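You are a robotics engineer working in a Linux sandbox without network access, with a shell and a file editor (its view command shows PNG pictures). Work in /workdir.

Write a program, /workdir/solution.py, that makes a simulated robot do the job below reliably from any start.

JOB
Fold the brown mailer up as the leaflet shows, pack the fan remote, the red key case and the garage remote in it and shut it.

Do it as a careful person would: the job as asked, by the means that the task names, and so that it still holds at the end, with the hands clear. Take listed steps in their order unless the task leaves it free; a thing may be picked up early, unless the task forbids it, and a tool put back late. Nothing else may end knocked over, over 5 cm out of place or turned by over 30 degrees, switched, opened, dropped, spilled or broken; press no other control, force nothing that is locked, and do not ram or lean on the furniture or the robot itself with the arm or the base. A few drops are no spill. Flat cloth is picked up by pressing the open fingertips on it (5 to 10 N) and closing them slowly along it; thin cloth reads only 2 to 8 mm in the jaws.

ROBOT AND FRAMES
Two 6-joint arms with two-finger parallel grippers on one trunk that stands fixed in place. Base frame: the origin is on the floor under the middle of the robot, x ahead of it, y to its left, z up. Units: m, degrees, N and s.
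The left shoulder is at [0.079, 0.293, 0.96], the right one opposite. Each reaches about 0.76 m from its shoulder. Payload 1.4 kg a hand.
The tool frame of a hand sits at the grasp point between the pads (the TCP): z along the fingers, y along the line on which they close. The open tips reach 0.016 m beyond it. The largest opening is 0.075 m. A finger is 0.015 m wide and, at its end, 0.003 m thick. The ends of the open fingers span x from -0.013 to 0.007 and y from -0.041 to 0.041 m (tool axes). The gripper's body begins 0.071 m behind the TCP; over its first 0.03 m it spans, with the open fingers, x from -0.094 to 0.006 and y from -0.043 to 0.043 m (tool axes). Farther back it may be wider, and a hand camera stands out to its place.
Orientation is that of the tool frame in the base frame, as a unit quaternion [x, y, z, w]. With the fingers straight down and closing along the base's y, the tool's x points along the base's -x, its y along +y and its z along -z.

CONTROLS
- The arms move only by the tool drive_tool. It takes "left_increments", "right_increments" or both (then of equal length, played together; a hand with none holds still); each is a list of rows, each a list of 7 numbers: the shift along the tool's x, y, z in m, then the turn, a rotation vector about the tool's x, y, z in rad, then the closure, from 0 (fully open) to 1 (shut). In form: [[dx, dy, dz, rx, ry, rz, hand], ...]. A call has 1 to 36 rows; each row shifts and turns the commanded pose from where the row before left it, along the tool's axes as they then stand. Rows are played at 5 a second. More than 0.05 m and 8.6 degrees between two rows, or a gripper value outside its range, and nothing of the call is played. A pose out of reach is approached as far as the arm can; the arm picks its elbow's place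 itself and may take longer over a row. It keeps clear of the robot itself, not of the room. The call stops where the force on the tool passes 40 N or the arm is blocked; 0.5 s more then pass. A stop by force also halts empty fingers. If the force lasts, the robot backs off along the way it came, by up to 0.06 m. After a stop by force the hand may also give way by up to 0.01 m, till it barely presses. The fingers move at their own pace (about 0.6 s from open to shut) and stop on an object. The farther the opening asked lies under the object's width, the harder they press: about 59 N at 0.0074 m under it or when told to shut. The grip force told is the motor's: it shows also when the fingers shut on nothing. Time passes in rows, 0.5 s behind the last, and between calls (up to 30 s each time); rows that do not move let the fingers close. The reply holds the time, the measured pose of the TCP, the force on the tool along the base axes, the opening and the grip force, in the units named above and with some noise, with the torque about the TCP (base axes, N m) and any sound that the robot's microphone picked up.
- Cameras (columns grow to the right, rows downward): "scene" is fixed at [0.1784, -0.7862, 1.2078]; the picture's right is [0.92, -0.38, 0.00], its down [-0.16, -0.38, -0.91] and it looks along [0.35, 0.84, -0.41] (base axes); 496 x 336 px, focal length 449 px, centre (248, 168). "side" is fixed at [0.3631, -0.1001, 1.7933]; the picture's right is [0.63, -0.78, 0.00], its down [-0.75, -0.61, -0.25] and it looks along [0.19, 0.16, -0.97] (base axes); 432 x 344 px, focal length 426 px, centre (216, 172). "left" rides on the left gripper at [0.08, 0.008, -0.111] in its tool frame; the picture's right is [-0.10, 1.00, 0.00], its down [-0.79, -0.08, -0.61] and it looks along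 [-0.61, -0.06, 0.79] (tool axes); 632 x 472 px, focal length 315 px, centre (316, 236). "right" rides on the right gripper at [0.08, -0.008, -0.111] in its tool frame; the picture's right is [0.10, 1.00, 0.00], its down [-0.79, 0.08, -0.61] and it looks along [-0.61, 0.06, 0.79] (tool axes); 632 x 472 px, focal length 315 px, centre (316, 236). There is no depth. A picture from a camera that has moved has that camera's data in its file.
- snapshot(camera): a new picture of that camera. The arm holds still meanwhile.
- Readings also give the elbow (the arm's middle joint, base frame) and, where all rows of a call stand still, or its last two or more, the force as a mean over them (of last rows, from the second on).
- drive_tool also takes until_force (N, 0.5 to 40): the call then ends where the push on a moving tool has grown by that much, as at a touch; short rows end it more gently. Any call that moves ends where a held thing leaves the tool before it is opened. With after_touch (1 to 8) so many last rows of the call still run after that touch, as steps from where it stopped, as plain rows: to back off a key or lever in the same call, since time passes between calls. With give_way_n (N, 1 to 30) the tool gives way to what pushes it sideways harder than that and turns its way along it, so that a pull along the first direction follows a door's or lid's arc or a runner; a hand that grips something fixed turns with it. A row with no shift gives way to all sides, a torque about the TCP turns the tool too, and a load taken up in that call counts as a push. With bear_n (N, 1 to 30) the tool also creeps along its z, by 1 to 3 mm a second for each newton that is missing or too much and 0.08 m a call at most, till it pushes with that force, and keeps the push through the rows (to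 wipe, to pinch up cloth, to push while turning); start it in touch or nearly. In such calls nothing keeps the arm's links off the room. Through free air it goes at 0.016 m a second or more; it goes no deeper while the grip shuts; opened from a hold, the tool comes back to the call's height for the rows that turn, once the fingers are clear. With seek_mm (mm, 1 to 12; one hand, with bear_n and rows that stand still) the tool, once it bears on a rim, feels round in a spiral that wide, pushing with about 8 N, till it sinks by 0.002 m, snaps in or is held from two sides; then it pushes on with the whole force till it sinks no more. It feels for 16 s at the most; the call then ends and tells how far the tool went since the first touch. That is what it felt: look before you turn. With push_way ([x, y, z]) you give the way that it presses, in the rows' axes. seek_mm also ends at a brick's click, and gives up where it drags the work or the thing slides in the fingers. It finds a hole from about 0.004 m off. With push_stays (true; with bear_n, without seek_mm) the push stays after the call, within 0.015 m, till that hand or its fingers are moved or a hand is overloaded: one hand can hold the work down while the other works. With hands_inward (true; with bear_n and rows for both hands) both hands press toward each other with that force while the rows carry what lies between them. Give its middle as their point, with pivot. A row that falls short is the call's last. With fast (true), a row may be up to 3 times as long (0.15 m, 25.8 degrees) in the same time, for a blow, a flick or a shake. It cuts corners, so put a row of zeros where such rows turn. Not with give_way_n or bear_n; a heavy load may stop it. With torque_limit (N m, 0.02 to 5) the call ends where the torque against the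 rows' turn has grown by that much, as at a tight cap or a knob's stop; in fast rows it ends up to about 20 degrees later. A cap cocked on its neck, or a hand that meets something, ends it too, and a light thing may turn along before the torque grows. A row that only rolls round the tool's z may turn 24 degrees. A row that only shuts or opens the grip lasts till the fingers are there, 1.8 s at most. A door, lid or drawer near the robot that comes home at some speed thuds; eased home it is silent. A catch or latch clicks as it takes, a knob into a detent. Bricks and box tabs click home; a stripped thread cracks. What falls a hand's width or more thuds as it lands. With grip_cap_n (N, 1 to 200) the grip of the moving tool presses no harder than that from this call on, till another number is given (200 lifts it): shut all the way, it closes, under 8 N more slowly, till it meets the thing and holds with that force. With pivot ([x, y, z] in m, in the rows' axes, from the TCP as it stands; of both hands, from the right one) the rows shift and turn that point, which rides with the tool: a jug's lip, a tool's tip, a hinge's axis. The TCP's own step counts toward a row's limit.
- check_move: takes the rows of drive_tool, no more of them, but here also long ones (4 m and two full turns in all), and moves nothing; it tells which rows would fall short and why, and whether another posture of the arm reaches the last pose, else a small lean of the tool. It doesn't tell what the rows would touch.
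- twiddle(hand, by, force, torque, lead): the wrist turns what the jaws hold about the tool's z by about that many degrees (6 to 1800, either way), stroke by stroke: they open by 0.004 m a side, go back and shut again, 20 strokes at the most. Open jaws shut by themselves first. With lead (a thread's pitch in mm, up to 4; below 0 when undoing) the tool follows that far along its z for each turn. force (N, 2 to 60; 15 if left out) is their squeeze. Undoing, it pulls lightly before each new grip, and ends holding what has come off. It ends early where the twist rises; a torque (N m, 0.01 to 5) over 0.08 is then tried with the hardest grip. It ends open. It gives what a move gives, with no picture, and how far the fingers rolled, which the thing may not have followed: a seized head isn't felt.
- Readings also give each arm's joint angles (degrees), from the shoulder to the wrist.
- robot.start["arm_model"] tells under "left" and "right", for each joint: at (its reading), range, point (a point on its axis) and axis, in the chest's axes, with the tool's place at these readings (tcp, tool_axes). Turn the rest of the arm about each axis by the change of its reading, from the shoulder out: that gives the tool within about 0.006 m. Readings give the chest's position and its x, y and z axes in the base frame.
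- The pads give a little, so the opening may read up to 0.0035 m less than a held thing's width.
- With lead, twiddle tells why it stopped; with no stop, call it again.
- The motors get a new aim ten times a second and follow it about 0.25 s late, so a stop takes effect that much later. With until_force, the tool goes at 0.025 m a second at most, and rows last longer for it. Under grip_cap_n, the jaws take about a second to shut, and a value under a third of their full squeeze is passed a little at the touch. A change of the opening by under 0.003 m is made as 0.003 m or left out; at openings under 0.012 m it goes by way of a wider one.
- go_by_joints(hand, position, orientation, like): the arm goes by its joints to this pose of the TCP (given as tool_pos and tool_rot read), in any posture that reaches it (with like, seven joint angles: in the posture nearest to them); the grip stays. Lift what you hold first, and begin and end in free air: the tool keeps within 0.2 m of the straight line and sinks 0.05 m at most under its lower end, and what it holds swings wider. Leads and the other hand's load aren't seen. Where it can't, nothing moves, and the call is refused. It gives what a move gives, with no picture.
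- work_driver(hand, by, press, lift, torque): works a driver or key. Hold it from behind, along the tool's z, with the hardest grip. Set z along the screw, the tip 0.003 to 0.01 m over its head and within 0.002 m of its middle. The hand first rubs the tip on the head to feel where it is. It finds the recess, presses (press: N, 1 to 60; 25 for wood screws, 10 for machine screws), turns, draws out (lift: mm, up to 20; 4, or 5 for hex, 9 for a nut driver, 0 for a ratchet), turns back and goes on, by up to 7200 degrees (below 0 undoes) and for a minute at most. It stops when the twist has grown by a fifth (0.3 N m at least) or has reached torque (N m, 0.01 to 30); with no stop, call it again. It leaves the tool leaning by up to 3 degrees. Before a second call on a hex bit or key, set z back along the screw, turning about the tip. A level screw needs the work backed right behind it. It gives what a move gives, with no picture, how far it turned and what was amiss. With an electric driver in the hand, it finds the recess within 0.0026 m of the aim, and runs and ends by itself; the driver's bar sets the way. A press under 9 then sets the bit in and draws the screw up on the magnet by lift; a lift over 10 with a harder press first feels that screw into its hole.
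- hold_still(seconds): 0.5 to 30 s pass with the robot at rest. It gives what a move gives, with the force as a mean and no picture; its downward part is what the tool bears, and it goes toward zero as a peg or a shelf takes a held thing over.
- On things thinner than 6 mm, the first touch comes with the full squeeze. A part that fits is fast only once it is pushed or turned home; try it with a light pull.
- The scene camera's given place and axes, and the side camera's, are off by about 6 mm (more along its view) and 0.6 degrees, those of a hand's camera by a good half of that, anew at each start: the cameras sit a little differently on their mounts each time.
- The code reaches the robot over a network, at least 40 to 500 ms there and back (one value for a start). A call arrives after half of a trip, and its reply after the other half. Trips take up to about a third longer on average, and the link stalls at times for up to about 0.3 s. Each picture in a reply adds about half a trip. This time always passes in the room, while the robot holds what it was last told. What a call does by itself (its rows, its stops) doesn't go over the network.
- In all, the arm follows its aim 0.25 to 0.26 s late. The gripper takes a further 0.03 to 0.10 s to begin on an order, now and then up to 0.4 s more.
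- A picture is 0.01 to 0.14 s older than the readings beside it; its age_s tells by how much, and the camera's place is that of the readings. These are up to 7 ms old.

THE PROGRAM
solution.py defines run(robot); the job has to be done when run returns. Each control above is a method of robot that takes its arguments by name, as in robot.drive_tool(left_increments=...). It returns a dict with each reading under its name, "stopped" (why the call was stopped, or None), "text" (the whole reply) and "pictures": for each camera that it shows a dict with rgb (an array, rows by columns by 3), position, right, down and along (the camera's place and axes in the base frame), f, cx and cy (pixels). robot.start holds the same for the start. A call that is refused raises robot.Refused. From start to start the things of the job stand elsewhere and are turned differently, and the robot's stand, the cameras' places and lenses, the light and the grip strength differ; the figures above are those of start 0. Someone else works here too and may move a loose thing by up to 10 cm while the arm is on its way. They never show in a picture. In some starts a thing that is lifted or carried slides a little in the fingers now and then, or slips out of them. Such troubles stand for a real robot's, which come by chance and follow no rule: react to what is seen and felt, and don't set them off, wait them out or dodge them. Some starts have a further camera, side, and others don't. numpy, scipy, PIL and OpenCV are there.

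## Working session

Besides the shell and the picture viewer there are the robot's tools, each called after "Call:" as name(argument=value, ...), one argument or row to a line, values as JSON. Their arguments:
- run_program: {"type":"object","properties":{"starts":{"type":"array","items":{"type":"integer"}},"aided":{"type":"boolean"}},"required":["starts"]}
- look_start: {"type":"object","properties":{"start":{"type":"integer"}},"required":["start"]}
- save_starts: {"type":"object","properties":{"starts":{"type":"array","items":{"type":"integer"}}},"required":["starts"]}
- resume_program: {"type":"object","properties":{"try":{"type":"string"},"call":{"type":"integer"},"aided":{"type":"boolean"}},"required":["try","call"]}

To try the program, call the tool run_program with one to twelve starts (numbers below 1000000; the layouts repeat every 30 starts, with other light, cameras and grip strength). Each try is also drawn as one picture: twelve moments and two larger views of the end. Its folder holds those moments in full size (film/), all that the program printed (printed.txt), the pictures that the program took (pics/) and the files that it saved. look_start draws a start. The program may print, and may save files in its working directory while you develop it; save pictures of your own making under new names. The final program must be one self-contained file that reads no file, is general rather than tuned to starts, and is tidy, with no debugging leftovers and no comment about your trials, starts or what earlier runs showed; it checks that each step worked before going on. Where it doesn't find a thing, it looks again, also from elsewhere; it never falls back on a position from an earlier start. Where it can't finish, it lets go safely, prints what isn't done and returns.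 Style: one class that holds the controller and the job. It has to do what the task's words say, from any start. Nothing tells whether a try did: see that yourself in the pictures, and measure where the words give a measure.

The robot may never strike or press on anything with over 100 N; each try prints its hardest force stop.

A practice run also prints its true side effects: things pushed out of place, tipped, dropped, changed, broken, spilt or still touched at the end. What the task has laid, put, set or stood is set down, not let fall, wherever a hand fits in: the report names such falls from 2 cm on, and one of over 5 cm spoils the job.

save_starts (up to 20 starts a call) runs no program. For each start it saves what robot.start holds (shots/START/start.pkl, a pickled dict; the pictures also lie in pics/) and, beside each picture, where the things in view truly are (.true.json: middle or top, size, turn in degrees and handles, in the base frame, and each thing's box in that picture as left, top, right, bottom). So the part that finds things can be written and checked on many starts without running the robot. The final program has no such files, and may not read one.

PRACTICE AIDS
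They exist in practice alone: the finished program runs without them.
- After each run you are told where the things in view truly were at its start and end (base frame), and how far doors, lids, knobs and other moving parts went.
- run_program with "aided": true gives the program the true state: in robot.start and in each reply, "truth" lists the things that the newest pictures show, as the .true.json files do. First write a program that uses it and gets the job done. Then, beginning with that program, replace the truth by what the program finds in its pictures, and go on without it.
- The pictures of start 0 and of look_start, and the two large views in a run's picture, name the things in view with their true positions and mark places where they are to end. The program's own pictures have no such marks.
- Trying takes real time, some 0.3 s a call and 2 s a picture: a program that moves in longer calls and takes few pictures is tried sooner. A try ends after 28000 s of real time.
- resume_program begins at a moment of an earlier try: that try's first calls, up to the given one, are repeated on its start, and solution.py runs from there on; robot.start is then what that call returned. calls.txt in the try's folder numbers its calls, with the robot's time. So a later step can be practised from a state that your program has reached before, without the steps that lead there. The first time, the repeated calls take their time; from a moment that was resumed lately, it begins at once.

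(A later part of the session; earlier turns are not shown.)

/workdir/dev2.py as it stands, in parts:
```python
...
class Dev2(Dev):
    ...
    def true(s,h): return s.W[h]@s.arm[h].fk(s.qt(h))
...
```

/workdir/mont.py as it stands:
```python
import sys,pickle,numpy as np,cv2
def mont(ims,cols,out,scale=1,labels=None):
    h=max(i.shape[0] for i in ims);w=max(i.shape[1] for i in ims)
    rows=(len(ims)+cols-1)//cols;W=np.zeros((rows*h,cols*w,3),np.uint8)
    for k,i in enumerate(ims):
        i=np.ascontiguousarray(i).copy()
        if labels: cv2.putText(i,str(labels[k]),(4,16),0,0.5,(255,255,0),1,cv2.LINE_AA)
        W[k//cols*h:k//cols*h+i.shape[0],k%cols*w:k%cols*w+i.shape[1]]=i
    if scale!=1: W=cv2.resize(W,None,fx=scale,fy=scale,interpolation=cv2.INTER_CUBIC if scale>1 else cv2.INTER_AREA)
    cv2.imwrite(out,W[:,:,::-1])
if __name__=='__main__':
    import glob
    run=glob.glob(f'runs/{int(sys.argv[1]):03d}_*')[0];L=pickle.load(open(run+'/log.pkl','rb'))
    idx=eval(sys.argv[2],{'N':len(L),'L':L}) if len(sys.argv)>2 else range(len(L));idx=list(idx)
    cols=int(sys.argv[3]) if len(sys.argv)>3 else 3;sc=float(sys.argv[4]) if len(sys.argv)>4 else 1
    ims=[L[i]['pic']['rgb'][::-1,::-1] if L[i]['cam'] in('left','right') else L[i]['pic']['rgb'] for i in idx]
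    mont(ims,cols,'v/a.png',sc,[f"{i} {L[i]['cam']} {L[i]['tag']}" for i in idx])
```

```bash
cd /workdir && cat job.py && cat bench.py
```

```text
from core import *

UP = np.array([0.0, 0.0, 1.0])


def raised(aim, by):
    return aim._replace(pose=frame(position=by * UP) @ aim.pose, force=np.zeros(3))


def backed(aim, by):
    return aim._replace(pose=aim.pose @ frame(position=(0, 0, -by)), force=np.zeros(3))


class Job(Core):
    def wait(self, seconds):
        self.reading = self.robot.hold_still(seconds=seconds)

    def park(self, side):
        self.move({side: self.at((-70, side * 230, 170), facing(-30 * side, 20), OPEN)})

    def hold_floor(self, side, x=0.0, y=35.0, press=20.0):
        hand = facing(-90 * side, 35)
        self.move({side: self.at((x, side * y, 110), hand, 50)})
        self.move({side: self.at((x, side * y, 15), hand, 50)})
        self.move({side: [self.at((x, side * y, 1), hand, 50), self.at((x, side * y, 2), hand, 50, -press * UP)]}, step=6)

    def withdraw(self, side, by=90.0):
        self.move({side: [raised(self.aim[side], 0), raised(self.aim[side], by)]})

    def pinch_up(self, side, hand, crease, outward, length, angle, end, ahead=18):
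        """Take a panel between its crease and its edge and tip it up about the crease."""
        crease, outward = np.array([*crease, 0.0]), np.array([*outward, 0.0])
        axis, finger, press = np.cross(outward, UP), -np.sign(hand[:, 1] @ outward), 15.0
        tilt = max(-2.5, angle - ahead)
        span = length * np.cos(np.radians(angle - tilt))
        wide = OPEN if tilt < 0 else span + 11

        def inner(inside, height, tilt, width, force=0.0):
            return self.at(crease - inside * outward + height * UP, turn(axis, tilt) @ hand, width, -force * UP, finger)

        def landed(width, height, force=0.0):
            aim = inner(9 - (wide - width) / 2 if tilt < 0 else 5, height + 2, tilt, width, force)
            return aim._replace(point=aim.point - [0, finger * 14 * (tilt < 0), 0])

        self.move({side: [raised(backed(landed(wide, 7), 30), 35), backed(landed(wide, 7), 30)]}, grip_cap_n=200)
        self.move({side: landed(wide, 7)}, step=12)
        self.settle(side)
        self.move({side: [landed(wide, -1), landed(wide, 0.5, press)]}, step=4)
        self.move({side: [landed(width, 0.5, press) for width in (*np.linspace(wide, span, 4)[1:], span, span)]})
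        self.move({side: [landed(span, 0.5, press)._replace(width=span - 18)] * 4}, grip_cap_n=11)
        width = self.read_width(side)
        inside = (crease - self.where(side, inner(0, 0, tilt, width).point)) @ outward
        self.note(f'w {width:.1f} inside {inside:.1f}')
        self.move({side: [inner(inside, 2, t, width, press)._replace(width=span - 18) for t in (tilt, end)]}, swing=3)
        self.wait(3)
        self.note(f'w {self.read_width(side):.1f}', look=True)
        opened = min(OPEN, width + 14)
        self.move({side: [inner(inside, 2, end, width, press * 0.7)._replace(width=opened)] * 3}, grip_cap_n=200)
        self.move({side: inner(inside, 2, end, width)._replace(width=opened)})
        self.move({side: [backed(self.aim[side], 35), raised(backed(self.aim[side], 35), 35)]})

    def hooked(self, panel, angles, edge, hand, width, finger, force, slope=0.0, depth=13.0):
        """A finger under a panel's edge or, once the panel has passed it, its tip on the panel's outer face."""
        pose = folded({**self.angles, **angles})[panel]
        normal, way = pose[:3, 2], hand @ rx(slope) @ UP
        outward = pose[:3, :3] @ np.cross(UP, PANELS[panel][2])
        passed = max(0.0, way @ normal)
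        way = way - passed * (normal + outward)
        tip = apply(pose, (*edge, CARD / 2)) - CARD * normal + depth * way / np.linalg.norm(way)
        return self.at(tip, hand, width, force * normal, finger)

    def raise_front(self):
        def aim(angle, force=0.0):
            hand = ry(-np.interp(angle, [70, 110], [20, 0])) @ facing(90, 30)
            return self.hooked('front', {'front': angle}, (-122, -66), hand, OPEN, 1, force)

        start = aim(self.angles['front'])
        start = start._replace(pose=frame(position=self.box[:3, :3] @ (-15, 0, 0)) @ start.pose)
        self.move({RIGHT: [raised(start, 60), start]})
        self.hold_floor(LEFT, x=10)
        angles = np.linspace(self.angles['front'], 114, 16)
        self.move({RIGHT: [aim(angle, angle / 20) for angle in angles]}, step=12)
        self.wait(6)
        self.note('front', look=True)
        self.move({RIGHT: [aim(angle, max(0, angle - 70) / 8) for angle in np.linspace(114, 50, 8)]}, step=12)
        self.withdraw(RIGHT)

    def hold_front(self, side, y=30.0, press=12.0):
        hand = facing(-90 * side, 22)
        self.move({side: [self.at((-72, side * y, z), hand, OPEN) for z in (110, 12)]})
        self.move({side: [self.at((-59, side * y, 10), hand, 20), self.at((-59, side * y, 10), hand, 0),
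                          self.at((-59, side * y, 10), hand, 0)]}, step=3, grip_cap_n=25)
        self.move({side: [self.at((-59, side * y, 2), hand, 0), self.at((-59, side * y, 2), hand, 0, -press * UP)]}, step=4)

    def let_go_front(self, side):
        aim = self.aim[side]
        self.move({side: [aim._replace(width=OPEN)] * 4}, grip_cap_n=200)
        self.move({side: raised(self.aim[side], 10)})
        self.move({side: [self.at((-75, self.where(side)[1], z), facing(-90 * side, 22), OPEN) for z in (20, 100)]})

    def fold_front_ear(self, side):
        def aim(angle, force=0.0):
            pose = folded({'front': 90, ('front ear', side): angle})['front ear', side]
            hand = facing(side * 35, 35, -side * np.interp(angle, [0, 110], [20, 65]))
            return self.at(apply(pose, (-59 - 28, side * 128, -5)), hand, 0, force * pose[:3, 2])

        self.move({side: [raised(aim(-35), 90), aim(-35)]})
        force = 0
        for a, b in ((-35, 20), (20, 50), (50, 80), (80, 112), (112, 112)):
            more = force + (b - max(a, 0)) * 0.05
            self.move({side: [aim(x, f) for x, f in zip(np.linspace(a, b, 4), np.linspace(force, more, 4))]}, step=12)
            lag, extra = self.lag(side, folded({'front': 90, ('front ear', side): b})['front ear', side][:3, 2])
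            force = float(np.clip(more + extra, 0, 10))
            self.note(f'{b} F {more:.1f} lag {lag:.1f} -> {force:.1f}', look=True)
        self.wait(5)
        self.move({side: [aim(angle, f) for angle, f in ((100, force / 2), (75, 0), (50, 0))]}, step=12)
        self.withdraw(side)

    def raise_side(self, side):
        hand = rx(-48 * side) @ facing(0, 20)

        def aim(out, height, push=0.0):
            return self.at((0, side * out, height), hand, 0, (0, -side * push, 0.4 * push), -side)

        self.move({side: [aim(238, 90), aim(238, 10)]})
        self.settle(side)
        self.move({side: [aim(216, 10), aim(204, 24, 1), aim(186, 36, 1)]}, step=8)
        self.note('lifted', look=True)
        self.move({side: [aim(160, 42, 1.5), aim(135, 45, 2)]}, step=10)
        self.note('lifted', look=True)
        self.move({side: [aim(110, 47, 3), aim(88, 47, 4)]}, step=10)
        self.wait(5)
        self.note('pushed', look=True)
        self.move({side: [aim(105, 47, 1), aim(135, 45), backed(aim(135, 45), 40)]})

    def rolled(self, side, total, force=(0, 0)):
        """The jaws astride a side wall whose inner wall has been turned by `total` from flat."""
        bend = (total - 90) / 2
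        pose = folded({('outer', side): 90, ('top', side): bend, ('inner', side): bend})['inner', side]
        tip = apply(pose, (0, side * 205, -1.5))
        lean = np.interp(total, [120, 150, 180, 210, 240, 270], [55, 50, 30, 15, 5, 0])
        width = (94.7 - side * tip[1]) / np.cos(np.radians(lean)) - 1.5 if total >= 150 else 62
        return self.at(tip, rx(-lean * side) @ facing(0, 25), width, (0, -side * force[0], -force[1]), -side)
"development wrapper: truth, logs, checkpoints, offline dry runs"
import pickle,json,glob,os,sys
from core import *
np.set_printoptions(precision=1,suppress=True,linewidth=170)
OFF={3:{1:[0.51,-0.31,1.04,-2.05,0.21,0.42,-1.6,0.3,3.2,0.96,-0.52],-1:[-0.88,-0.58,0.9,3.96,-1.88,1.69,18.6,-0.2,-0.6,-0.83,0.03]},
     8:{1:[0.15,-0.02,0.53,1.26,0.92,1.82,6.2,-2.2,0.2,0.72,-0.58],-1:[0.35,-1.02,1.47,-1.47,1.46,-1.88,0,4.4,-0.9,-0.45,-0.29]}}
NAMES={'front wall':'front','back wall':'back','lid':'lid','tuck flap':'flap'}
for s_,n_ in HAND.items():
    for a_,b_ in (('front ear','front ear'),('back ear','back ear'),('outer wall','outer'),('wall top','top'),('inner wall','inner'),('lid wing','wing')): NAMES[f'{n_} {a_}']=(b_,s_)
def short(k): return {'front':'FW','back':'BW','lid':'LID','flap':'TF'}[k] if isinstance(k,str) else 'LR'[k[1]<0]+{'front ear':'FE','back ear':'BE','outer':'O','top':'T','inner':'I','wing':'W'}[k[0]]
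def showang(a): return ' '.join(f'{short(k)}{a[k]:.0f}' for k in PANELS if k in a and abs(a[k])>0.7)
def spheres(c,side,q,width):
    T,P,A=c.forward(side,q);w=width/2
    S=[(P[2]+(P[3]-P[2])*t,22,'fore') for t in np.linspace(0,0.9,8)]+[(P[3],53,'w1'),(P[4]+A[4]*side*28,37,'w2')]
    L=[((-44,0,z),27,'roll') for z in np.linspace(-210,-100,5)]+[((x,y,-80),9,'plate') for x in np.linspace(-85.5,-2.5,5) for y in np.linspace(-41,41,5)]
    for s in(-1,1): L+=[((-3,s*w,5),8,'tip'),((-36,s*(w+17),-45),11,'fing')]
    L+=[((90,8*side,-112),16,'cam'),((30,8*side,-115),8,'boom')]
    S+=[(apply(T,p),r,n) for p,r,n in L]
    return np.array([s[0] for s in S]),np.array([s[1] for s in S]),[s[2] for s in S]
def hand_points(side,width):
    P=[];N=[]
    for f in(-1,1):
        for t in np.linspace(0.15,1,10):
            for u in np.linspace(0,1,5):
                for v in(0,1): P.append([4-u*(12+67*t),f*(width/2+v*(3+23*t)),16-76*t]);N.append(f'fing{f:+d}')
    for x in np.linspace(-94,6,8):
        for y in np.linspace(-43,43,7):
            for z in(-71,-100): P.append([x,y,z]);N.append('plate')
    for z in np.linspace(-100,-200,6):
        for a in np.arange(0,6.28,0.7): P.append([-44+29*np.cos(a),29*np.sin(a),z]);N.append('motor')
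    for x in np.linspace(6,80,8): P.append([x,8*side,-115]);N.append('boom')
    for d in np.r_[np.eye(3),-np.eye(3)]: P.append(np.array([88,8*side,-114])+12*d);N.append('cam')
    return np.array(P),N
def panel_gap(P,angles):
    "distance of points (box frame) to each panel"
    out={}
    for k,T in folded(angles).items():
        X=apply(inverse(T),P);poly=np.array(PANELS[k][3],float);a=poly;b=np.roll(poly,-1,0);e=b-a
        d=X[:,None,:2]-a;t=np.clip((d*e).sum(2)/(e*e).sum(1),0,1);dist=np.linalg.norm(d-t[...,None]*e,axis=2).min(1)
        ins=(((a[:,1]>X[:,None,1])!=(b[:,1]>X[:,None,1]))&(d[...,0]<e[:,0]*d[...,1]/np.where(e[:,1]==0,1e-9,e[:,1]))).sum(1)%2==1
        out[k]=np.hypot(np.where(ins,0,dist),X[:,2]-1.5)-1.5
    return out
class Counter:
    def __init__(s,robot,n=0): s.r=robot;s.n=n;s.start=robot.start;s.Refused=getattr(robot,'Refused',RuntimeError)
    def __getattr__(s,k):
        f=getattr(s.r,k)
        def g(**a):
            s.n+=1;r=f(**a)
            if r.get('stopped'): print('  STOP',s.n,r['stopped'])
            for l in r.get('text','').split('\n'):
                if 'sound' in l or 'heard' in l or 'out of reach' in l: print('  !',s.n,l[:200])
            return r
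        return g
class Bench:
    dry=False
    def begin(s,robot,start,resume=None):
        s.log=[];s.worst={};s.truth={}
        if resume:
            run,tag=resume;st=pickle.load(open(glob.glob(f'/workdir/runs/{run:03d}_*/mark_{tag}.pkl')[0],'rb'));n=st.pop('calls');st.pop('dry',0);st.pop('settle',0);s.__dict__.update(st);s.robot=Counter(robot,n)
            if s.dry: robot.T={h:s.command[h].copy() for h in SIDES}
            return
        s.base_init(Counter(robot))
        if start in OFF:
            for h in SIDES:
                o=OFF[start][h];p=s.chain[h]['points'][0];s.offset[h]=np.radians(o[:6]);s.mount[h]=frame(position=p+o[6:9])@frame(spin(np.radians(o[9:]+[0])))@frame(position=-p);s.take_over(h)
            s.peek('start')
    def mark(s,tag):
        if s.dry: print('== mark',tag);return
        st={k:v for k,v in s.__dict__.items() if k not in('robot','log')};st['calls']=s.robot.n
        pickle.dump(st,open(f'mark_{tag}.pkl','wb'));print('== mark',tag,'call',s.robot.n)
    def peek(s,tag='',cams=('side',),use=True):
        if s.dry:
            if tag!='start': print('  --',tag,showang(s.angles))
            return
        a={};m=None
        for c in cams:
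            r=s.robot.snapshot(camera=c);tr={t['name']:t for t in r.get('truth') or []};s.truth.update(tr)
            s.log.append(dict(tag=tag,cam=c,pic=r['pictures'][c],r={k:v for k,v in s.reading.items() if k not in('pictures','text')},truth=r.get('truth'),call=s.robot.n))
            a.update({NAMES[k[13:]]:t['now'] for k,t in tr.items() if 'now' in t and k[13:] in NAMES});m=tr.get('brown mailer',m)
        if use:
            s.angles.update(a)
            if m: s.box=frame(rz(m['yaw']+90),[m['centre'][0]*1000,m['centre'][1]*1000,TABLE])
        print('  [%d]'%(len(s.log)-1),tag,'t',s.reading['t'],showang(a),'|',m and (m['centre'],m['yaw']+90,m['tilt']))
    def note(s,text,look=False):
        print('   ',text,end='' if look else '\n')
        if look: s.peek('',('side','scene'))
    def look(s,tag=''): s.peek(tag)
    def tell(s,h,tag=''):
        if s.dry: return
        a=s.aim[h];Rm=s.box[:3,:3].T;T=s.true_pose(h)
        print('  ',tag,HAND[h][0],'tip',s.where(h),'err',Rm@(apply(T,a.point)-apply(a.pose,a.point)),np.degrees(Rm@rotvec(T[:3,:3]@a.pose[:3,:3].T)),'F',Rm@s.reading[HAND[h]+'_force'],'w',round(s.read_width(h),1),s.reading[HAND[h]+'_grasp_force'])
    def low(s,key,v,what):
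        if key not in s.worst or v<s.worst[key][0]: s.worst[key]=(v,what)
    def note_miss(s,h,q,miss):
        if miss>2: s.low('UNREACH',-miss,(HAND[h],np.degrees(q).round()))
        lim=s.chain[h]['range'];m=np.degrees(np.minimum(q-lim[:,0],lim[:,1]-q))
        if m.min()<4: s.low('LIMIT',m.min(),(HAND[h],int(m.argmin())))
    def note_step(s):
        S={h:spheres(s,h,s.joints[h],s.aim[h].width) for h in SIDES};(p,r,n),(p2,r2,n2)=S[1],S[-1]
        D=np.linalg.norm(p[:,None]-p2,axis=2)-r[:,None]-r2;i,j=np.unravel_index(D.argmin(),D.shape)
        if D.min()<15: s.low('HANDS',D.min(),(n[i],n2[j]))
        for h,(p,r,n) in S.items():
            d=np.linalg.norm(np.maximum(np.abs(p-[-40,0,827.5])-[200,433,27.5],0),axis=1)-r
            if d.min()<15: s.low('PLATFORM',d.min(),(HAND[h],n[d.argmin()]))
            if s.dry:
                P,N=hand_points(h,s.aim[h].width);P=apply(inverse(s.box)@s.aim[h].pose,P);z=np.where([k[0]=='f' for k in N],99,P[:,2])
                if z.min()<10: s.low('TABLE',z.min(),(HAND[h],N[z.argmin()]))
                for k,d in panel_gap(P,s.angles).items():
                    if d.min()<3: s.low(f'touch {HAND[h][0]} '+('floor' if k=='floor' else short(k)),d.min(),N[d.argmin()])
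    def drive(s,rows,**kw):
        if s.worst: print('  WARN',s.robot.n+1,'; '.join(f'{k} {v[0]:.0f} {v[1]}' for k,v in s.worst.items()));s.worst={}
        return super().drive(rows,**kw)
    def save(s):
        if not s.dry: pickle.dump(s.log,open('log.pkl','wb'))
class Fake:
    "offline stand-in: goes exactly where it is told"
    def __init__(s,start=3):
        s.start=pickle.load(open(f'/workdir/shots/{start}/start.pkl','rb'));s.r=dict(s.start,stopped=None,text='')
        s.T={h:frame(Rotation.from_quat(s.r[HAND[h]+'_tool_rot']).as_matrix(),1000*np.array(s.r[HAND[h]+'_tool_pos'])) for h in SIDES}
    def drive_tool(s,**k):
        for h,n in HAND.items():
            for row in k.get(n+'_increments',[]):
                assert np.linalg.norm(row[:3])<0.05 and np.linalg.norm(row[3:6])<np.radians(8.6),row
                s.T[h]=s.T[h]@frame(spin(row[3:6]),1000*np.array(row[:3]));s.r[n+'_grip_width']=0.075*(1-row[6]) if k.get('grip_cap_n',200)>100 else s.r[n+'_grip_width']
            s.r[n+'_tool_pos']=s.T[h][:3,3]/1000;s.r[n+'_tool_rot']=Rotation.from_matrix(s.T[h][:3,:3]).as_quat()
        return dict(s.r)
    def hold_still(s,**k): return dict(s.r)
def make(Job,robot,start=3,resume=None,dry=False):
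    class B(Bench,Job):
        def __init__(s): pass
        def base_init(s,r): Job.__init__(s,r)
    b=B();b.dry=dry
    b.begin(robot,start,resume)
    if dry: b.settle=lambda *a,**k:None;b.true_pose=lambda h,j=None:b.aim[h].pose
    if dry and not resume: b.box=frame(position=(400,0,TABLE))
    return b
def go(d,paths,**k):
    if not d.move(paths,**k): raise Unfinished('stop')
```

```bash
cd /workdir && cat solution.py && ls runs | tail -20
```

```text
import sys; sys.path.insert(0,'/workdir')
from bench import *
from job import *
def run(robot,dry=False):
    d=make(Job,robot,3,resume=(45,'near'),dry=dry)
    try: job(d)
    finally: d.save()
def job(d):
    s=-1
    def tip(top,tilt,inward,down,outer=90,off=0):
        p=apply(folded({('outer',s):outer,('top',s):top})['top',s],(-15,s*163.2,0));H=rx(tilt)@ry(-15)@facing(-75)
        return d.at(p-[0,0,down/6]-off*H[:,2],H,0,(0,-s*inward,-down),point=TIP)
    go(d,{-1:tip(62,0,4,3)});d.wait(1);d.tell(-1);d.peek('eased')
    H=rx(-45)@facing(0,15)
    for y,f in ((-72,0.5),(-81,1.5),(-84,2),(-85,3)):
        go(d,{1:d.at((-22,y,24),H,0,(0,-f,0))},step=4);d.tell(1);d.peek(f'{y}')
    d.mark('over')
    for t,vt,i,dn in ((66,0,5,8),(70,0,5,13),(75,0,5,18),(85,-2,5,23),(90,-4,5,27)):
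        go(d,{-1:tip(t,vt,i,dn)},swing=3);d.wait(1);d.tell(-1);d.peek(f'{dn}N')
    go(d,{1:[d.at((-22,-84,24),H,0),d.at((-22,-50,25),H,0),d.at((-22,20,80),H,0)]});d.peek('L off')
    go(d,{-1:[tip(80,0,2,0),backed(tip(80,0,0,0),40)]});d.peek('off',('side','scene'));d.mark('clicked')
if __name__=='__main__': run(Fake(),True)
027_start3
028_start3
029_start3
030_start3
031_start3
032_start3
033_start3
034_start3
035_start3
036_start3
037_start3
038_start3
039_start3
040_start3
041_start3
042_start3
043_start3
044_start3
045_start3
046_start3
```

View /workdir/start0/pics/000_scene.png

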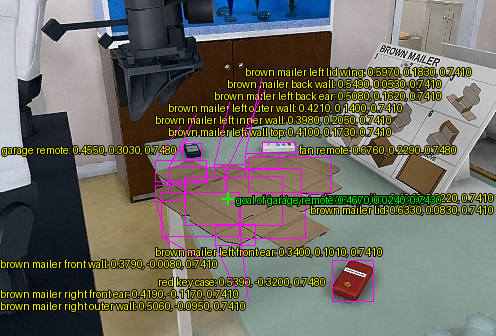

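```bash
cd /workdir && cat runs/045_start3/printed.txt | head -80; echo ------; cat runs/046_start3/printed.txt | head -60; cat runs/045_start3/solution.py; cat pm.py; python3 -c "
import json
d=json.load(open('shots/3/pics/000_side.true.json')) if False else None
"; ls shots/3 shots/3/pics
```

```text
    r tip [-18.  -91.5  68.7] err [-3.  -0.8 -2. ] [ 0.2  0.8 -0.1] F [ 2.8 -4.3  1.6] w 0.0 42.4
  [0] on t 410.5 FW90 RFE90 RBE3 RO90 RT39 RI75 | ([0.425, -0.025, 0.741], 4.0, 0)
    r tip [-18.5 -89.5  67.4] err [-3.5 -0.1 -1.8] [0.2 1.5 0.2] F [ 0.6 -6.5  6.2] w 0.0 43.0
  [1] 8N t 413.9 FW90 RFE90 RBE3 RO90 RT52 RI75 | ([0.425, -0.025, 0.741], 4.0, 0)
    r tip [-19.8 -88.5  64.7] err [-4.8 -0.5 -2.1] [-0.2  1.3  0. ] F [ 1.  -5.6  9.8] w 0.0 42.5
  [2] 15N t 417.6 FW90 RFE90 RBE3 RO90 RT72 RI75 | ([0.425, -0.025, 0.741], 4.0, 0)
    r tip [-21.4 -87.9  62.1] err [-6.4 -1.  -2.3] [ 0.1  2.2 -0. ] F [-1.7 -6.5 20.7] w 0.0 42.1
  [3] 21N t 421.6 FW90 RFE90 RBE3 RO90 RT88 RI75 | ([0.425, -0.025, 0.741], 4.0, 0)
    r tip [-25.9 -88.6  56.3] err [-10.9  -2.3  -5.5] [-0.1  3.1  0.2] F [-1.7 -5.9 26.1] w 0.0 42.3
  [4] 27N t 425.3 FW90 RFE90 RBE3 RO90 RT92 RI70 | ([0.425, -0.025, 0.741], 4.0, 0)
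== mark pressed call 231
  [5] L open t 429.5 FW85 RFE90 RBE3 RO90 RT94 RI68 | ([0.425, -0.025, 0.741], 4.0, 0)
  [6] L near t 436.5 FW85 BW24 RFE90 RBE3 RO90 RT95 RI65 | ([0.425, -0.025, 0.741], 4.0, 0)
== mark near call 237
    l tip [-21.5 -66.8  24.6] err [ 0.5 -0.8  0.6] [ 0.  -0.2  0.1] F [-3.1  2.5  1.9] w 0.0 42.2
  [7] -66 t 438.7 FW86 BW24 LID-1 RFE90 RBE3 RO90 RT96 RI64 | ([0.425, -0.025, 0.741], 4.0, 0)
    l tip [-19.8 -70.5  24.7] err [2.2 1.5 0.7] [ 0.3 -0.1  0.4] F [-0.1  4.4  1.6] w 0.0 42.4
  [8] -72 t 440.4 FW86 BW24 LID-1 RFE90 RBE3 RO90 RT96 RI64 | ([0.425, -0.025, 0.741], 4.0, 0)
    l tip [-19.  -70.   21.7] err [ 3.   7.  -2.3] [0.9 0.2 0.9] F [-2.6  6.6  3.7] w 0.0 42.3
  [9] -77 t 441.9 FW86 BW24 LID-1 RFE90 RBE3 RO90 RT96 RI63 | ([0.425, -0.025, 0.741], 4.0, 0)
    l tip [-16.2 -70.   19.3] err [ 5.8 11.  -4.7] [1.9 0.3 1.6] F [-3.3  9.9  4.2] w 0.0 42.1
  [10] -81 t 443.5 FW86 BW24 LID-1 RFE90 RBE3 RO90 RT97 RI63 | ([0.425, -0.025, 0.741], 4.0, 0)
  WARN 246 HANDS 13 ('w1', 'cam')
    l tip [-14.6 -69.7  18.7] err [ 7.4 14.3 -5.3] [2.3 0.4 1.9] F [-3.3 10.8  4. ] w 0.0 42.1
  [11] -84 t 444.9 FW86 BW24 LID-1 RFE90 RBE3 RO90 RT97 RI63 | ([0.425, -0.025, 0.741], 4.0, 0)
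  WARN 248 HANDS 13 ('w1', 'cam')
    l tip [-13.8 -70.7  19.7] err [ 8.2 14.3 -4.3] [2.3 0.3 2. ] F [-2.7 13.   4.6] w 0.0 42.4
  [12] -85 t 446.3 FW86 BW24 LID-1 RFE90 RBE3 RO90 RT97 RI63 | ([0.425, -0.025, 0.741], 4.0, 0)
  WARN 250 HANDS 13 ('w1', 'cam')
    l tip [-14.  -71.9  20.6] err [ 8.  13.1 -3.4] [2.  0.2 1.9] F [-2.1 14.6  2.4] w 0.0 42.1
  [13] -85 t 447.9 FW86 BW24 LID-1 RFE90 RBE3 RO90 RT97 RI63 | ([0.425, -0.025, 0.741], 4.0, 0)
  WARN 252 HANDS 13 ('w1', 'cam')
  [14] L off t 450.8 FW86 BW24 RFE90 RBE3 RO90 RT97 RI63 | ([0.425, -0.025, 0.741], 4.0, 0)
  [16] off t 454.4 FW77 BW24 RFE88 RBE3 RO84 RT51 RI64 | ([0.428, -0.011, 0.742], 4.0, 0)
== mark clicked call 256
------
    r tip [-17.5 -75.9  69.3] err [-2.5 12.   0.6] [2.8 0.6 1.3] F [2.4 0.6 1. ] w 0.0 42.2
  [0] eased t 441.0 FW82 BW24 RFE89 RBE3 RO88 RT71 RI78 | ([0.425, -0.016, 0.741], 3.0, 0)
    l tip [-22.1 -70.6  22.6] err [-0.1  1.4 -1.4] [0.3 0.  0.5] F [-4.7  3.3  1.6] w 0.0 42.2
  [1] -72 t 443.1 FW81 BW24 LID-1 RFE89 RBE3 RO88 RT67 RI87 | ([0.424, -0.022, 0.741], 5.0, 0)
    l tip [-23.4 -87.7  29.8] err [-1.4 -6.7  5.8] [-0.8 -0.3 -0.3] F [-4.1  5.5  1.9] w 0.0 42.1
  [2] -81 t 445.1 FW81 BW24 LID-1 RFE89 RBE3 RO88 RT63 RI85 | ([0.421, -0.045, 0.741], 11.0, 0)
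  WARN 245 HANDS -4 ('w1', 'cam')
  ! 245 left hand out of reach, approached as far as the arm can: row 6 (row 6: the arm would meet the other arm; short by 0.004 m and 1.0 degrees)
Traceback (most recent call last):
  File "solution.py", line 6, in run
    try: job(d)
         ~~~^^^
  File "solution.py", line 16, in job
    go(d,{1:d.at((-22,y,24),H,0,(0,-f,0))},step=4);d.tell(1);d.peek(f'{y}')
    ~~^^^^^^^^^^^^^^^^^^^^^^^^^^^^^^^^^^^^^^^^^^^^
  File "/workdir/bench.py", line 138, in go
    if not d.move(paths,**k): raise Unfinished('stop')
                              ^^^^^^^^^^^^^^^^^^^^^^^^
core.Unfinished: stop
import sys; sys.path.insert(0,'/workdir')
from bench import *
from job import *
def run(robot,dry=False):
    d=make(Job,robot,3,resume=(40,'on'),dry=dry)
    try: job(d)
    finally: d.save()
def job(d):
    s=-1
    def tip(top,tilt,inward,down,outer=90,off=0):
        p=apply(folded({('outer',s):outer,('top',s):top})['top',s],(-15,s*163.2,0));H=rx(tilt)@ry(-15)@facing(-75)
        return d.at(p-[0,0,down/6]-off*H[:,2],H,0,(0,-s*inward,-down),point=TIP)
    go(d,{-1:[backed(d.aim[-1],80),d.at((0,-200,130),facing(0,10),0),tip(30,35,0,0,45,50),tip(30,35,0,0,45,8)]});d.settle(-1)
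    go(d,{-1:[tip(30,35,0.5,0.5,50),tip(30,35,2,1,70),tip(33,35,4,3,90)]},step=5);d.tell(-1);d.peek('on')
    for t,vt,i,dn in ((45,30,6,8),(60,18,6,15),(75,5,5,21),(88,-4,4,27)):
        go(d,{-1:tip(t,vt,i,dn)},swing=3);d.wait(1);d.tell(-1);d.peek(f'{dn}N')
    if not d.dry and d.angles['top',-1]<80: return
    d.mark('pressed')
    go(d,{1:[raised(d.aim[1],2)]*2});a=d.aim[1];go(d,{1:[a._replace(width=40)]*6});d.peek('L open')
    H=rx(-45)@facing(0,15)
    go(d,{1:[d.at((-66,100,100),facing(-90,45),40),d.at((-20,60,120),rx(-40)@facing(-40,15),20),d.at((-22,20,80),H,0),d.at((-22,-50,25),H,0)]},grip_cap_n=200);d.settle(1);d.peek('L near');d.mark('near')
    for y,f in ((-66,0),(-72,0.5),(-77,1),(-81,1.5),(-84,2),(-85,4),(-85,8)):
        go(d,{1:d.at((-22,y,24),H,0,(0,-f,0))},step=4);d.tell(1);d.peek(f'{y}')
    go(d,{1:[d.at((-22,-84,24),H,0),d.at((-22,-50,25),H,0),d.at((-22,20,80),H,0)]});d.peek('L off')
    go(d,{-1:[tip(80,0,2,0),backed(tip(80,0,0,0),40)]});d.peek('off',('side','scene'));d.mark('clicked')
if __name__=='__main__': run(Fake(),True)
import sys,glob,cv2,numpy as np
from mont import mont
# pm.py RUN "idx" cols scale [crop]
run=glob.glob(f'runs/{int(sys.argv[1]):03d}_*')[0];F=sorted(f for f in glob.glob(run+'/pics/*.png') if not f.split('/')[-1].startswith('000'))
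import pickle,os
if os.path.exists(run+'/log.pkl'): F=F[-len(pickle.load(open(run+'/log.pkl','rb'))):]
idx=list(eval(sys.argv[2],{'N':len(F)}));sc=float(sys.argv[4]);ims=[]
for i in idx:
    im=cv2.imread(F[i])[...,::-1]
    if 'left' in F[i] or 'right' in F[i]: im=im[::-1,::-1]
    if len(sys.argv)>5:
        c=eval(sys.argv[5]);c=c.get(F[i].split('_')[-1][:-4]) if isinstance(c,dict) else c
        if c: im=im[c[1]:c[3],c[0]:c[2]]
    im=(255*(im/255.)**0.75).astype('uint8')
    ims.append(cv2.resize(np.ascontiguousarray(im),None,fx=sc,fy=sc,interpolation=cv2.INTER_CUBIC if sc>1 else cv2.INTER_AREA))
mont(ims,int(sys.argv[3]),'v/a.png',1,[f"{i} "+F[i].split('/')[-1][:-4] for i in idx])
shots/3:
pics
start.pkl

shots/3/pics:
000_left.json
000_left.png
000_left.true.json
000_right.json
000_right.png
000_right.true.json
000_scene.json
000_scene.png
000_scene.true.json
000_side.json
000_side.png
000_side.true.json
```

```bash
cd /workdir && python3 pm.py 45 "[4,9,16,17]" 2 1.3 && python3 -c "
import json
d=json.load(open('shots/3/pics/000_side.true.json'))
for t in d['things']:
    if 'mailer' in t['name'] and ('right' in t['name'] or t['name']=='brown mailer' or 'lid' in t['name'] or 'tuck' in t['name']): print(t)
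" | cut -c1-420
```

```text
Traceback (most recent call last):
  File "/workdir/pm.py", line 9, in <module>
    im=cv2.imread(F[i])[...,::-1]
                  ~^^^
IndexError: list index out of range
```

View /workdir/v/a.png

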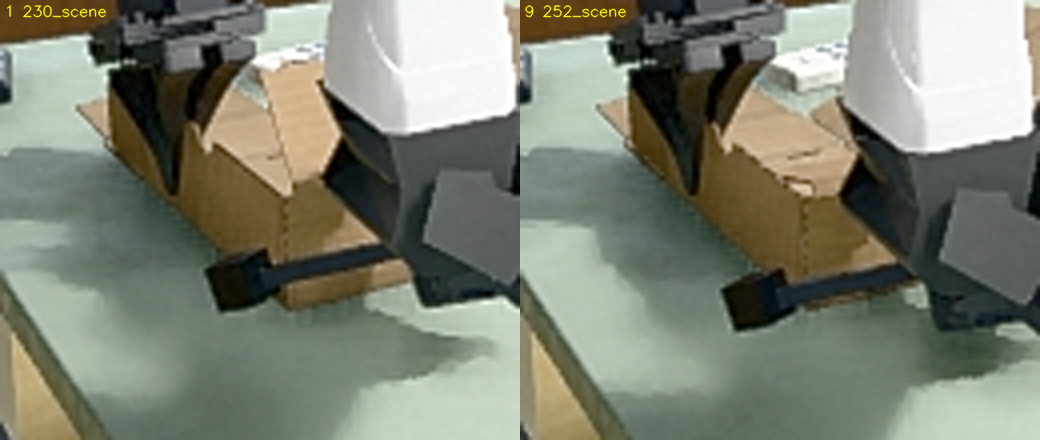

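```bash
cd /workdir && ls runs/045_start3 runs/045_start3/pics | tail -50; python3 -c "
import json
d=json.load(open('shots/3/pics/000_side.true.json'))
for t in d['things']:
    if 'mailer' in t['name'] and ('right' in t['name'] or t['name']=='brown mailer' or 'lid' in t['name'] or 'tuck' in t['name']): print(t)
" | cut -c1-420
```

```text
runs/045_start3:
calls.txt
film
film.png
log.pkl
mark_clicked.pkl
mark_near.pkl
mark_pressed.pkl
pics
printed.txt
solution.py

runs/045_start3/pics:
261_side.json
261_side.png
267_side.json
267_side.png
270_side.json
270_side.png
274_side.json
274_side.png
277_side.json
277_side.png
280_side.json
280_side.png
283_side.json
283_side.png
286_side.json
286_side.png
288_side.json
288_side.png
291_side.json
291_side.png
293_side.json
293_side.png
295_side.json
295_side.png
297_side.json
297_side.png
299_side.json
299_side.png
301_side.json
301_side.png
303_side.json
303_side.png
305_side.json
305_side.png
306_scene.json
306_scene.png
{'name': 'brown mailer', 'centre': [0.422, -0.046, 0.741], 'size': [0.186, 0.118, 0.003], 'yaw': -88.0, 'tilt': 0, 'foot_top_z': [0.74, 0.743], 'box': [174, 164, 246, 209]}
{'name': 'brown mailer right front ear', 'centre': [0.337, -0.165, 0.741], 'handles': [[0.342, -0.186, 0.741]], 'moves': 'turns', 'axis': [-1.0, -0.04, 0.0], 'pivot': [0.334, -0.139, 0.741], 'now': -0.0, 'shut_open': [90.0, 0.0], 'box': [156, 145, 176, 165]}
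{'name': 'brown mailer right outer wall', 'centre': [0.427, -0.171, 0.741], 'moves': 'turns', 'axis': [-1.0, -0.04, 0.0], 'pivot': [0.425, -0.139, 0.741], 'now': -0.0, 'shut_open': [90.0, 0.0], 'box': [150, 165, 175, 210]}
{'name': 'brown mailer right wall top', 'centre': [0.428, -0.206, 0.741], 'moves': 'turns', 'axis': [-1.0, -0.04, 0.0], 'pivot': [0.428, -0.202, 0.741], 'now': 0.0, 'shut_open': [90.0, 0.0], 'box': [147, 167, 151, 208]}
{'name': 'brown mailer right inner wall', 'centre': [0.429, -0.24, 0.741], 'handles': [[0.43, -0.263, 0.741]], 'moves': 'turns', 'axis': [-1.0, -0.04, 0.0], 'pivot': [0.428, -0.209, 0.741], 'now': 0.0, 'shut_open': [90.0, 0.0], 'box': [123, 167, 149, 208]}
{'name': 'brown mailer right back ear', 'centre': [0.515, -0.159, 0.741], 'handles': [[0.512, -0.179, 0.741]], 'moves': 'turns', 'axis': [-1.0, -0.04, 0.0], 'pivot': [0.516, -0.132, 0.741], 'now': 0.0, 'shut_open': [90.0, 0.0], 'box': [154, 210, 176, 232]}
```

```bash
cd /workdir && python3 pm.py 45 "[4,9,16,17]" 2 1.2; python3 -c "
import json
d=json.load(open('shots/3/pics/000_side.true.json'))
for t in d['things']:
    if 'mailer' in t['name'] and ('right' not in t['name']) and 'left' not in t['name']: print(t)
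" | cut -c1-420; ls *.png v | head -50
```

```text
{'name': 'brown mailer', 'centre': [0.422, -0.046, 0.741], 'size': [0.186, 0.118, 0.003], 'yaw': -88.0, 'tilt': 0, 'foot_top_z': [0.74, 0.743], 'box': [174, 164, 246, 209]}
{'name': 'brown mailer inside', 'top': [0.426, -0.046, 0.743], 'size': [0.142, 0.091], 'yaw': -88.0}
{'name': 'brown mailer front wall', 'centre': [0.332, -0.049, 0.741], 'moves': 'turns', 'axis': [-0.04, 1.0, 0.0], 'pivot': [0.363, -0.048, 0.741], 'now': 0.0, 'shut_open': [90.0, 0.0], 'box': [176, 143, 243, 166]}
{'name': 'brown mailer back wall', 'centre': [0.513, -0.042, 0.741], 'moves': 'turns', 'axis': [0.04, -1.0, 0.0], 'pivot': [0.481, -0.044, 0.741], 'now': -0.0, 'shut_open': [90.0, 0.0], 'box': [175, 207, 246, 233]}
v:
a.png
b.png
s0_left.png
s0_right.png
s0_scene.png
s0_side.png
scenes0.png
scenes1.png
sides0.png
sides1.pngTraceback (most recent call last):
  File "/workdir/pm.py", line 9, in <module>
    im=cv2.imread(F[i])[...,::-1]
                  ~^^^
IndexError: list index out of range
ls: cannot access '*.png': No such file or directory
```

View /workdir/v/a.png

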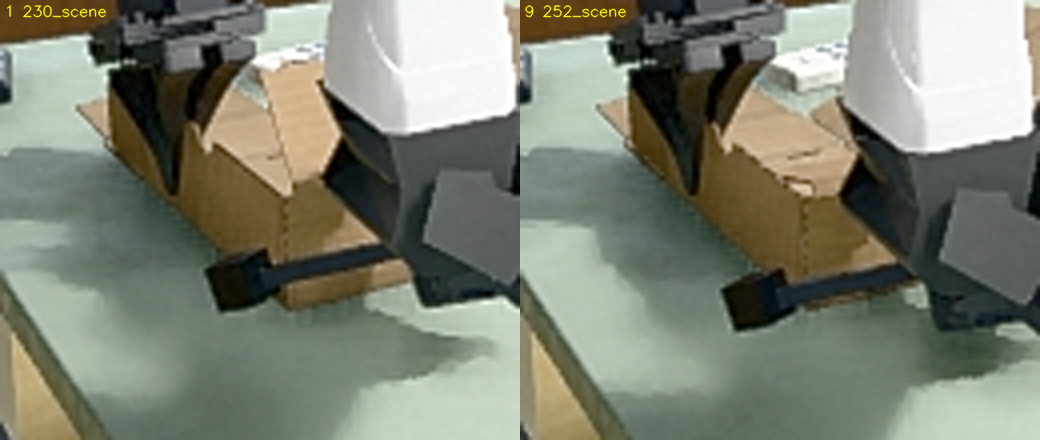

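```bash
cd /workdir && cat mont.py; python3 - <<'E'
import glob,pickle
F=sorted(glob.glob('runs/045_start3/pics/*.png'));print(len(F),len(pickle.load(open('runs/045_start3/log.pkl','rb'))))
E
ls -d runs/045*
```

```text
import sys,pickle,numpy as np,cv2
def mont(ims,cols,out,scale=1,labels=None):
    h=max(i.shape[0] for i in ims);w=max(i.shape[1] for i in ims)
    rows=(len(ims)+cols-1)//cols;W=np.zeros((rows*h,cols*w,3),np.uint8)
    for k,i in enumerate(ims):
        i=np.ascontiguousarray(i).copy()
        if labels: cv2.putText(i,str(labels[k]),(4,16),0,0.5,(255,255,0),1,cv2.LINE_AA)
        W[k//cols*h:k//cols*h+i.shape[0],k%cols*w:k%cols*w+i.shape[1]]=i
    if scale!=1: W=cv2.resize(W,None,fx=scale,fy=scale,interpolation=cv2.INTER_CUBIC if scale>1 else cv2.INTER_AREA)
    cv2.imwrite(out,W[:,:,::-1])
if __name__=='__main__':
    import glob
    run=glob.glob(f'runs/{int(sys.argv[1]):03d}_*')[0];L=pickle.load(open(run+'/log.pkl','rb'))
    idx=eval(sys.argv[2],{'N':len(L),'L':L}) if len(sys.argv)>2 else range(len(L));idx=list(idx)
    cols=int(sys.argv[3]) if len(sys.argv)>3 else 3;sc=float(sys.argv[4]) if len(sys.argv)>4 else 1
    ims=[L[i]['pic']['rgb'][::-1,::-1] if L[i]['cam'] in('left','right') else L[i]['pic']['rgb'] for i in idx]
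    mont(ims,cols,'v/a.png',sc,[f"{i} {L[i]['cam']} {L[i]['tag']}" for i in idx])
18 17
runs/045_start3
```

```bash
cd /workdir && python3 mont.py 45 "[4,9,15,16]" 2 1.2
```

```text
(no output)
```

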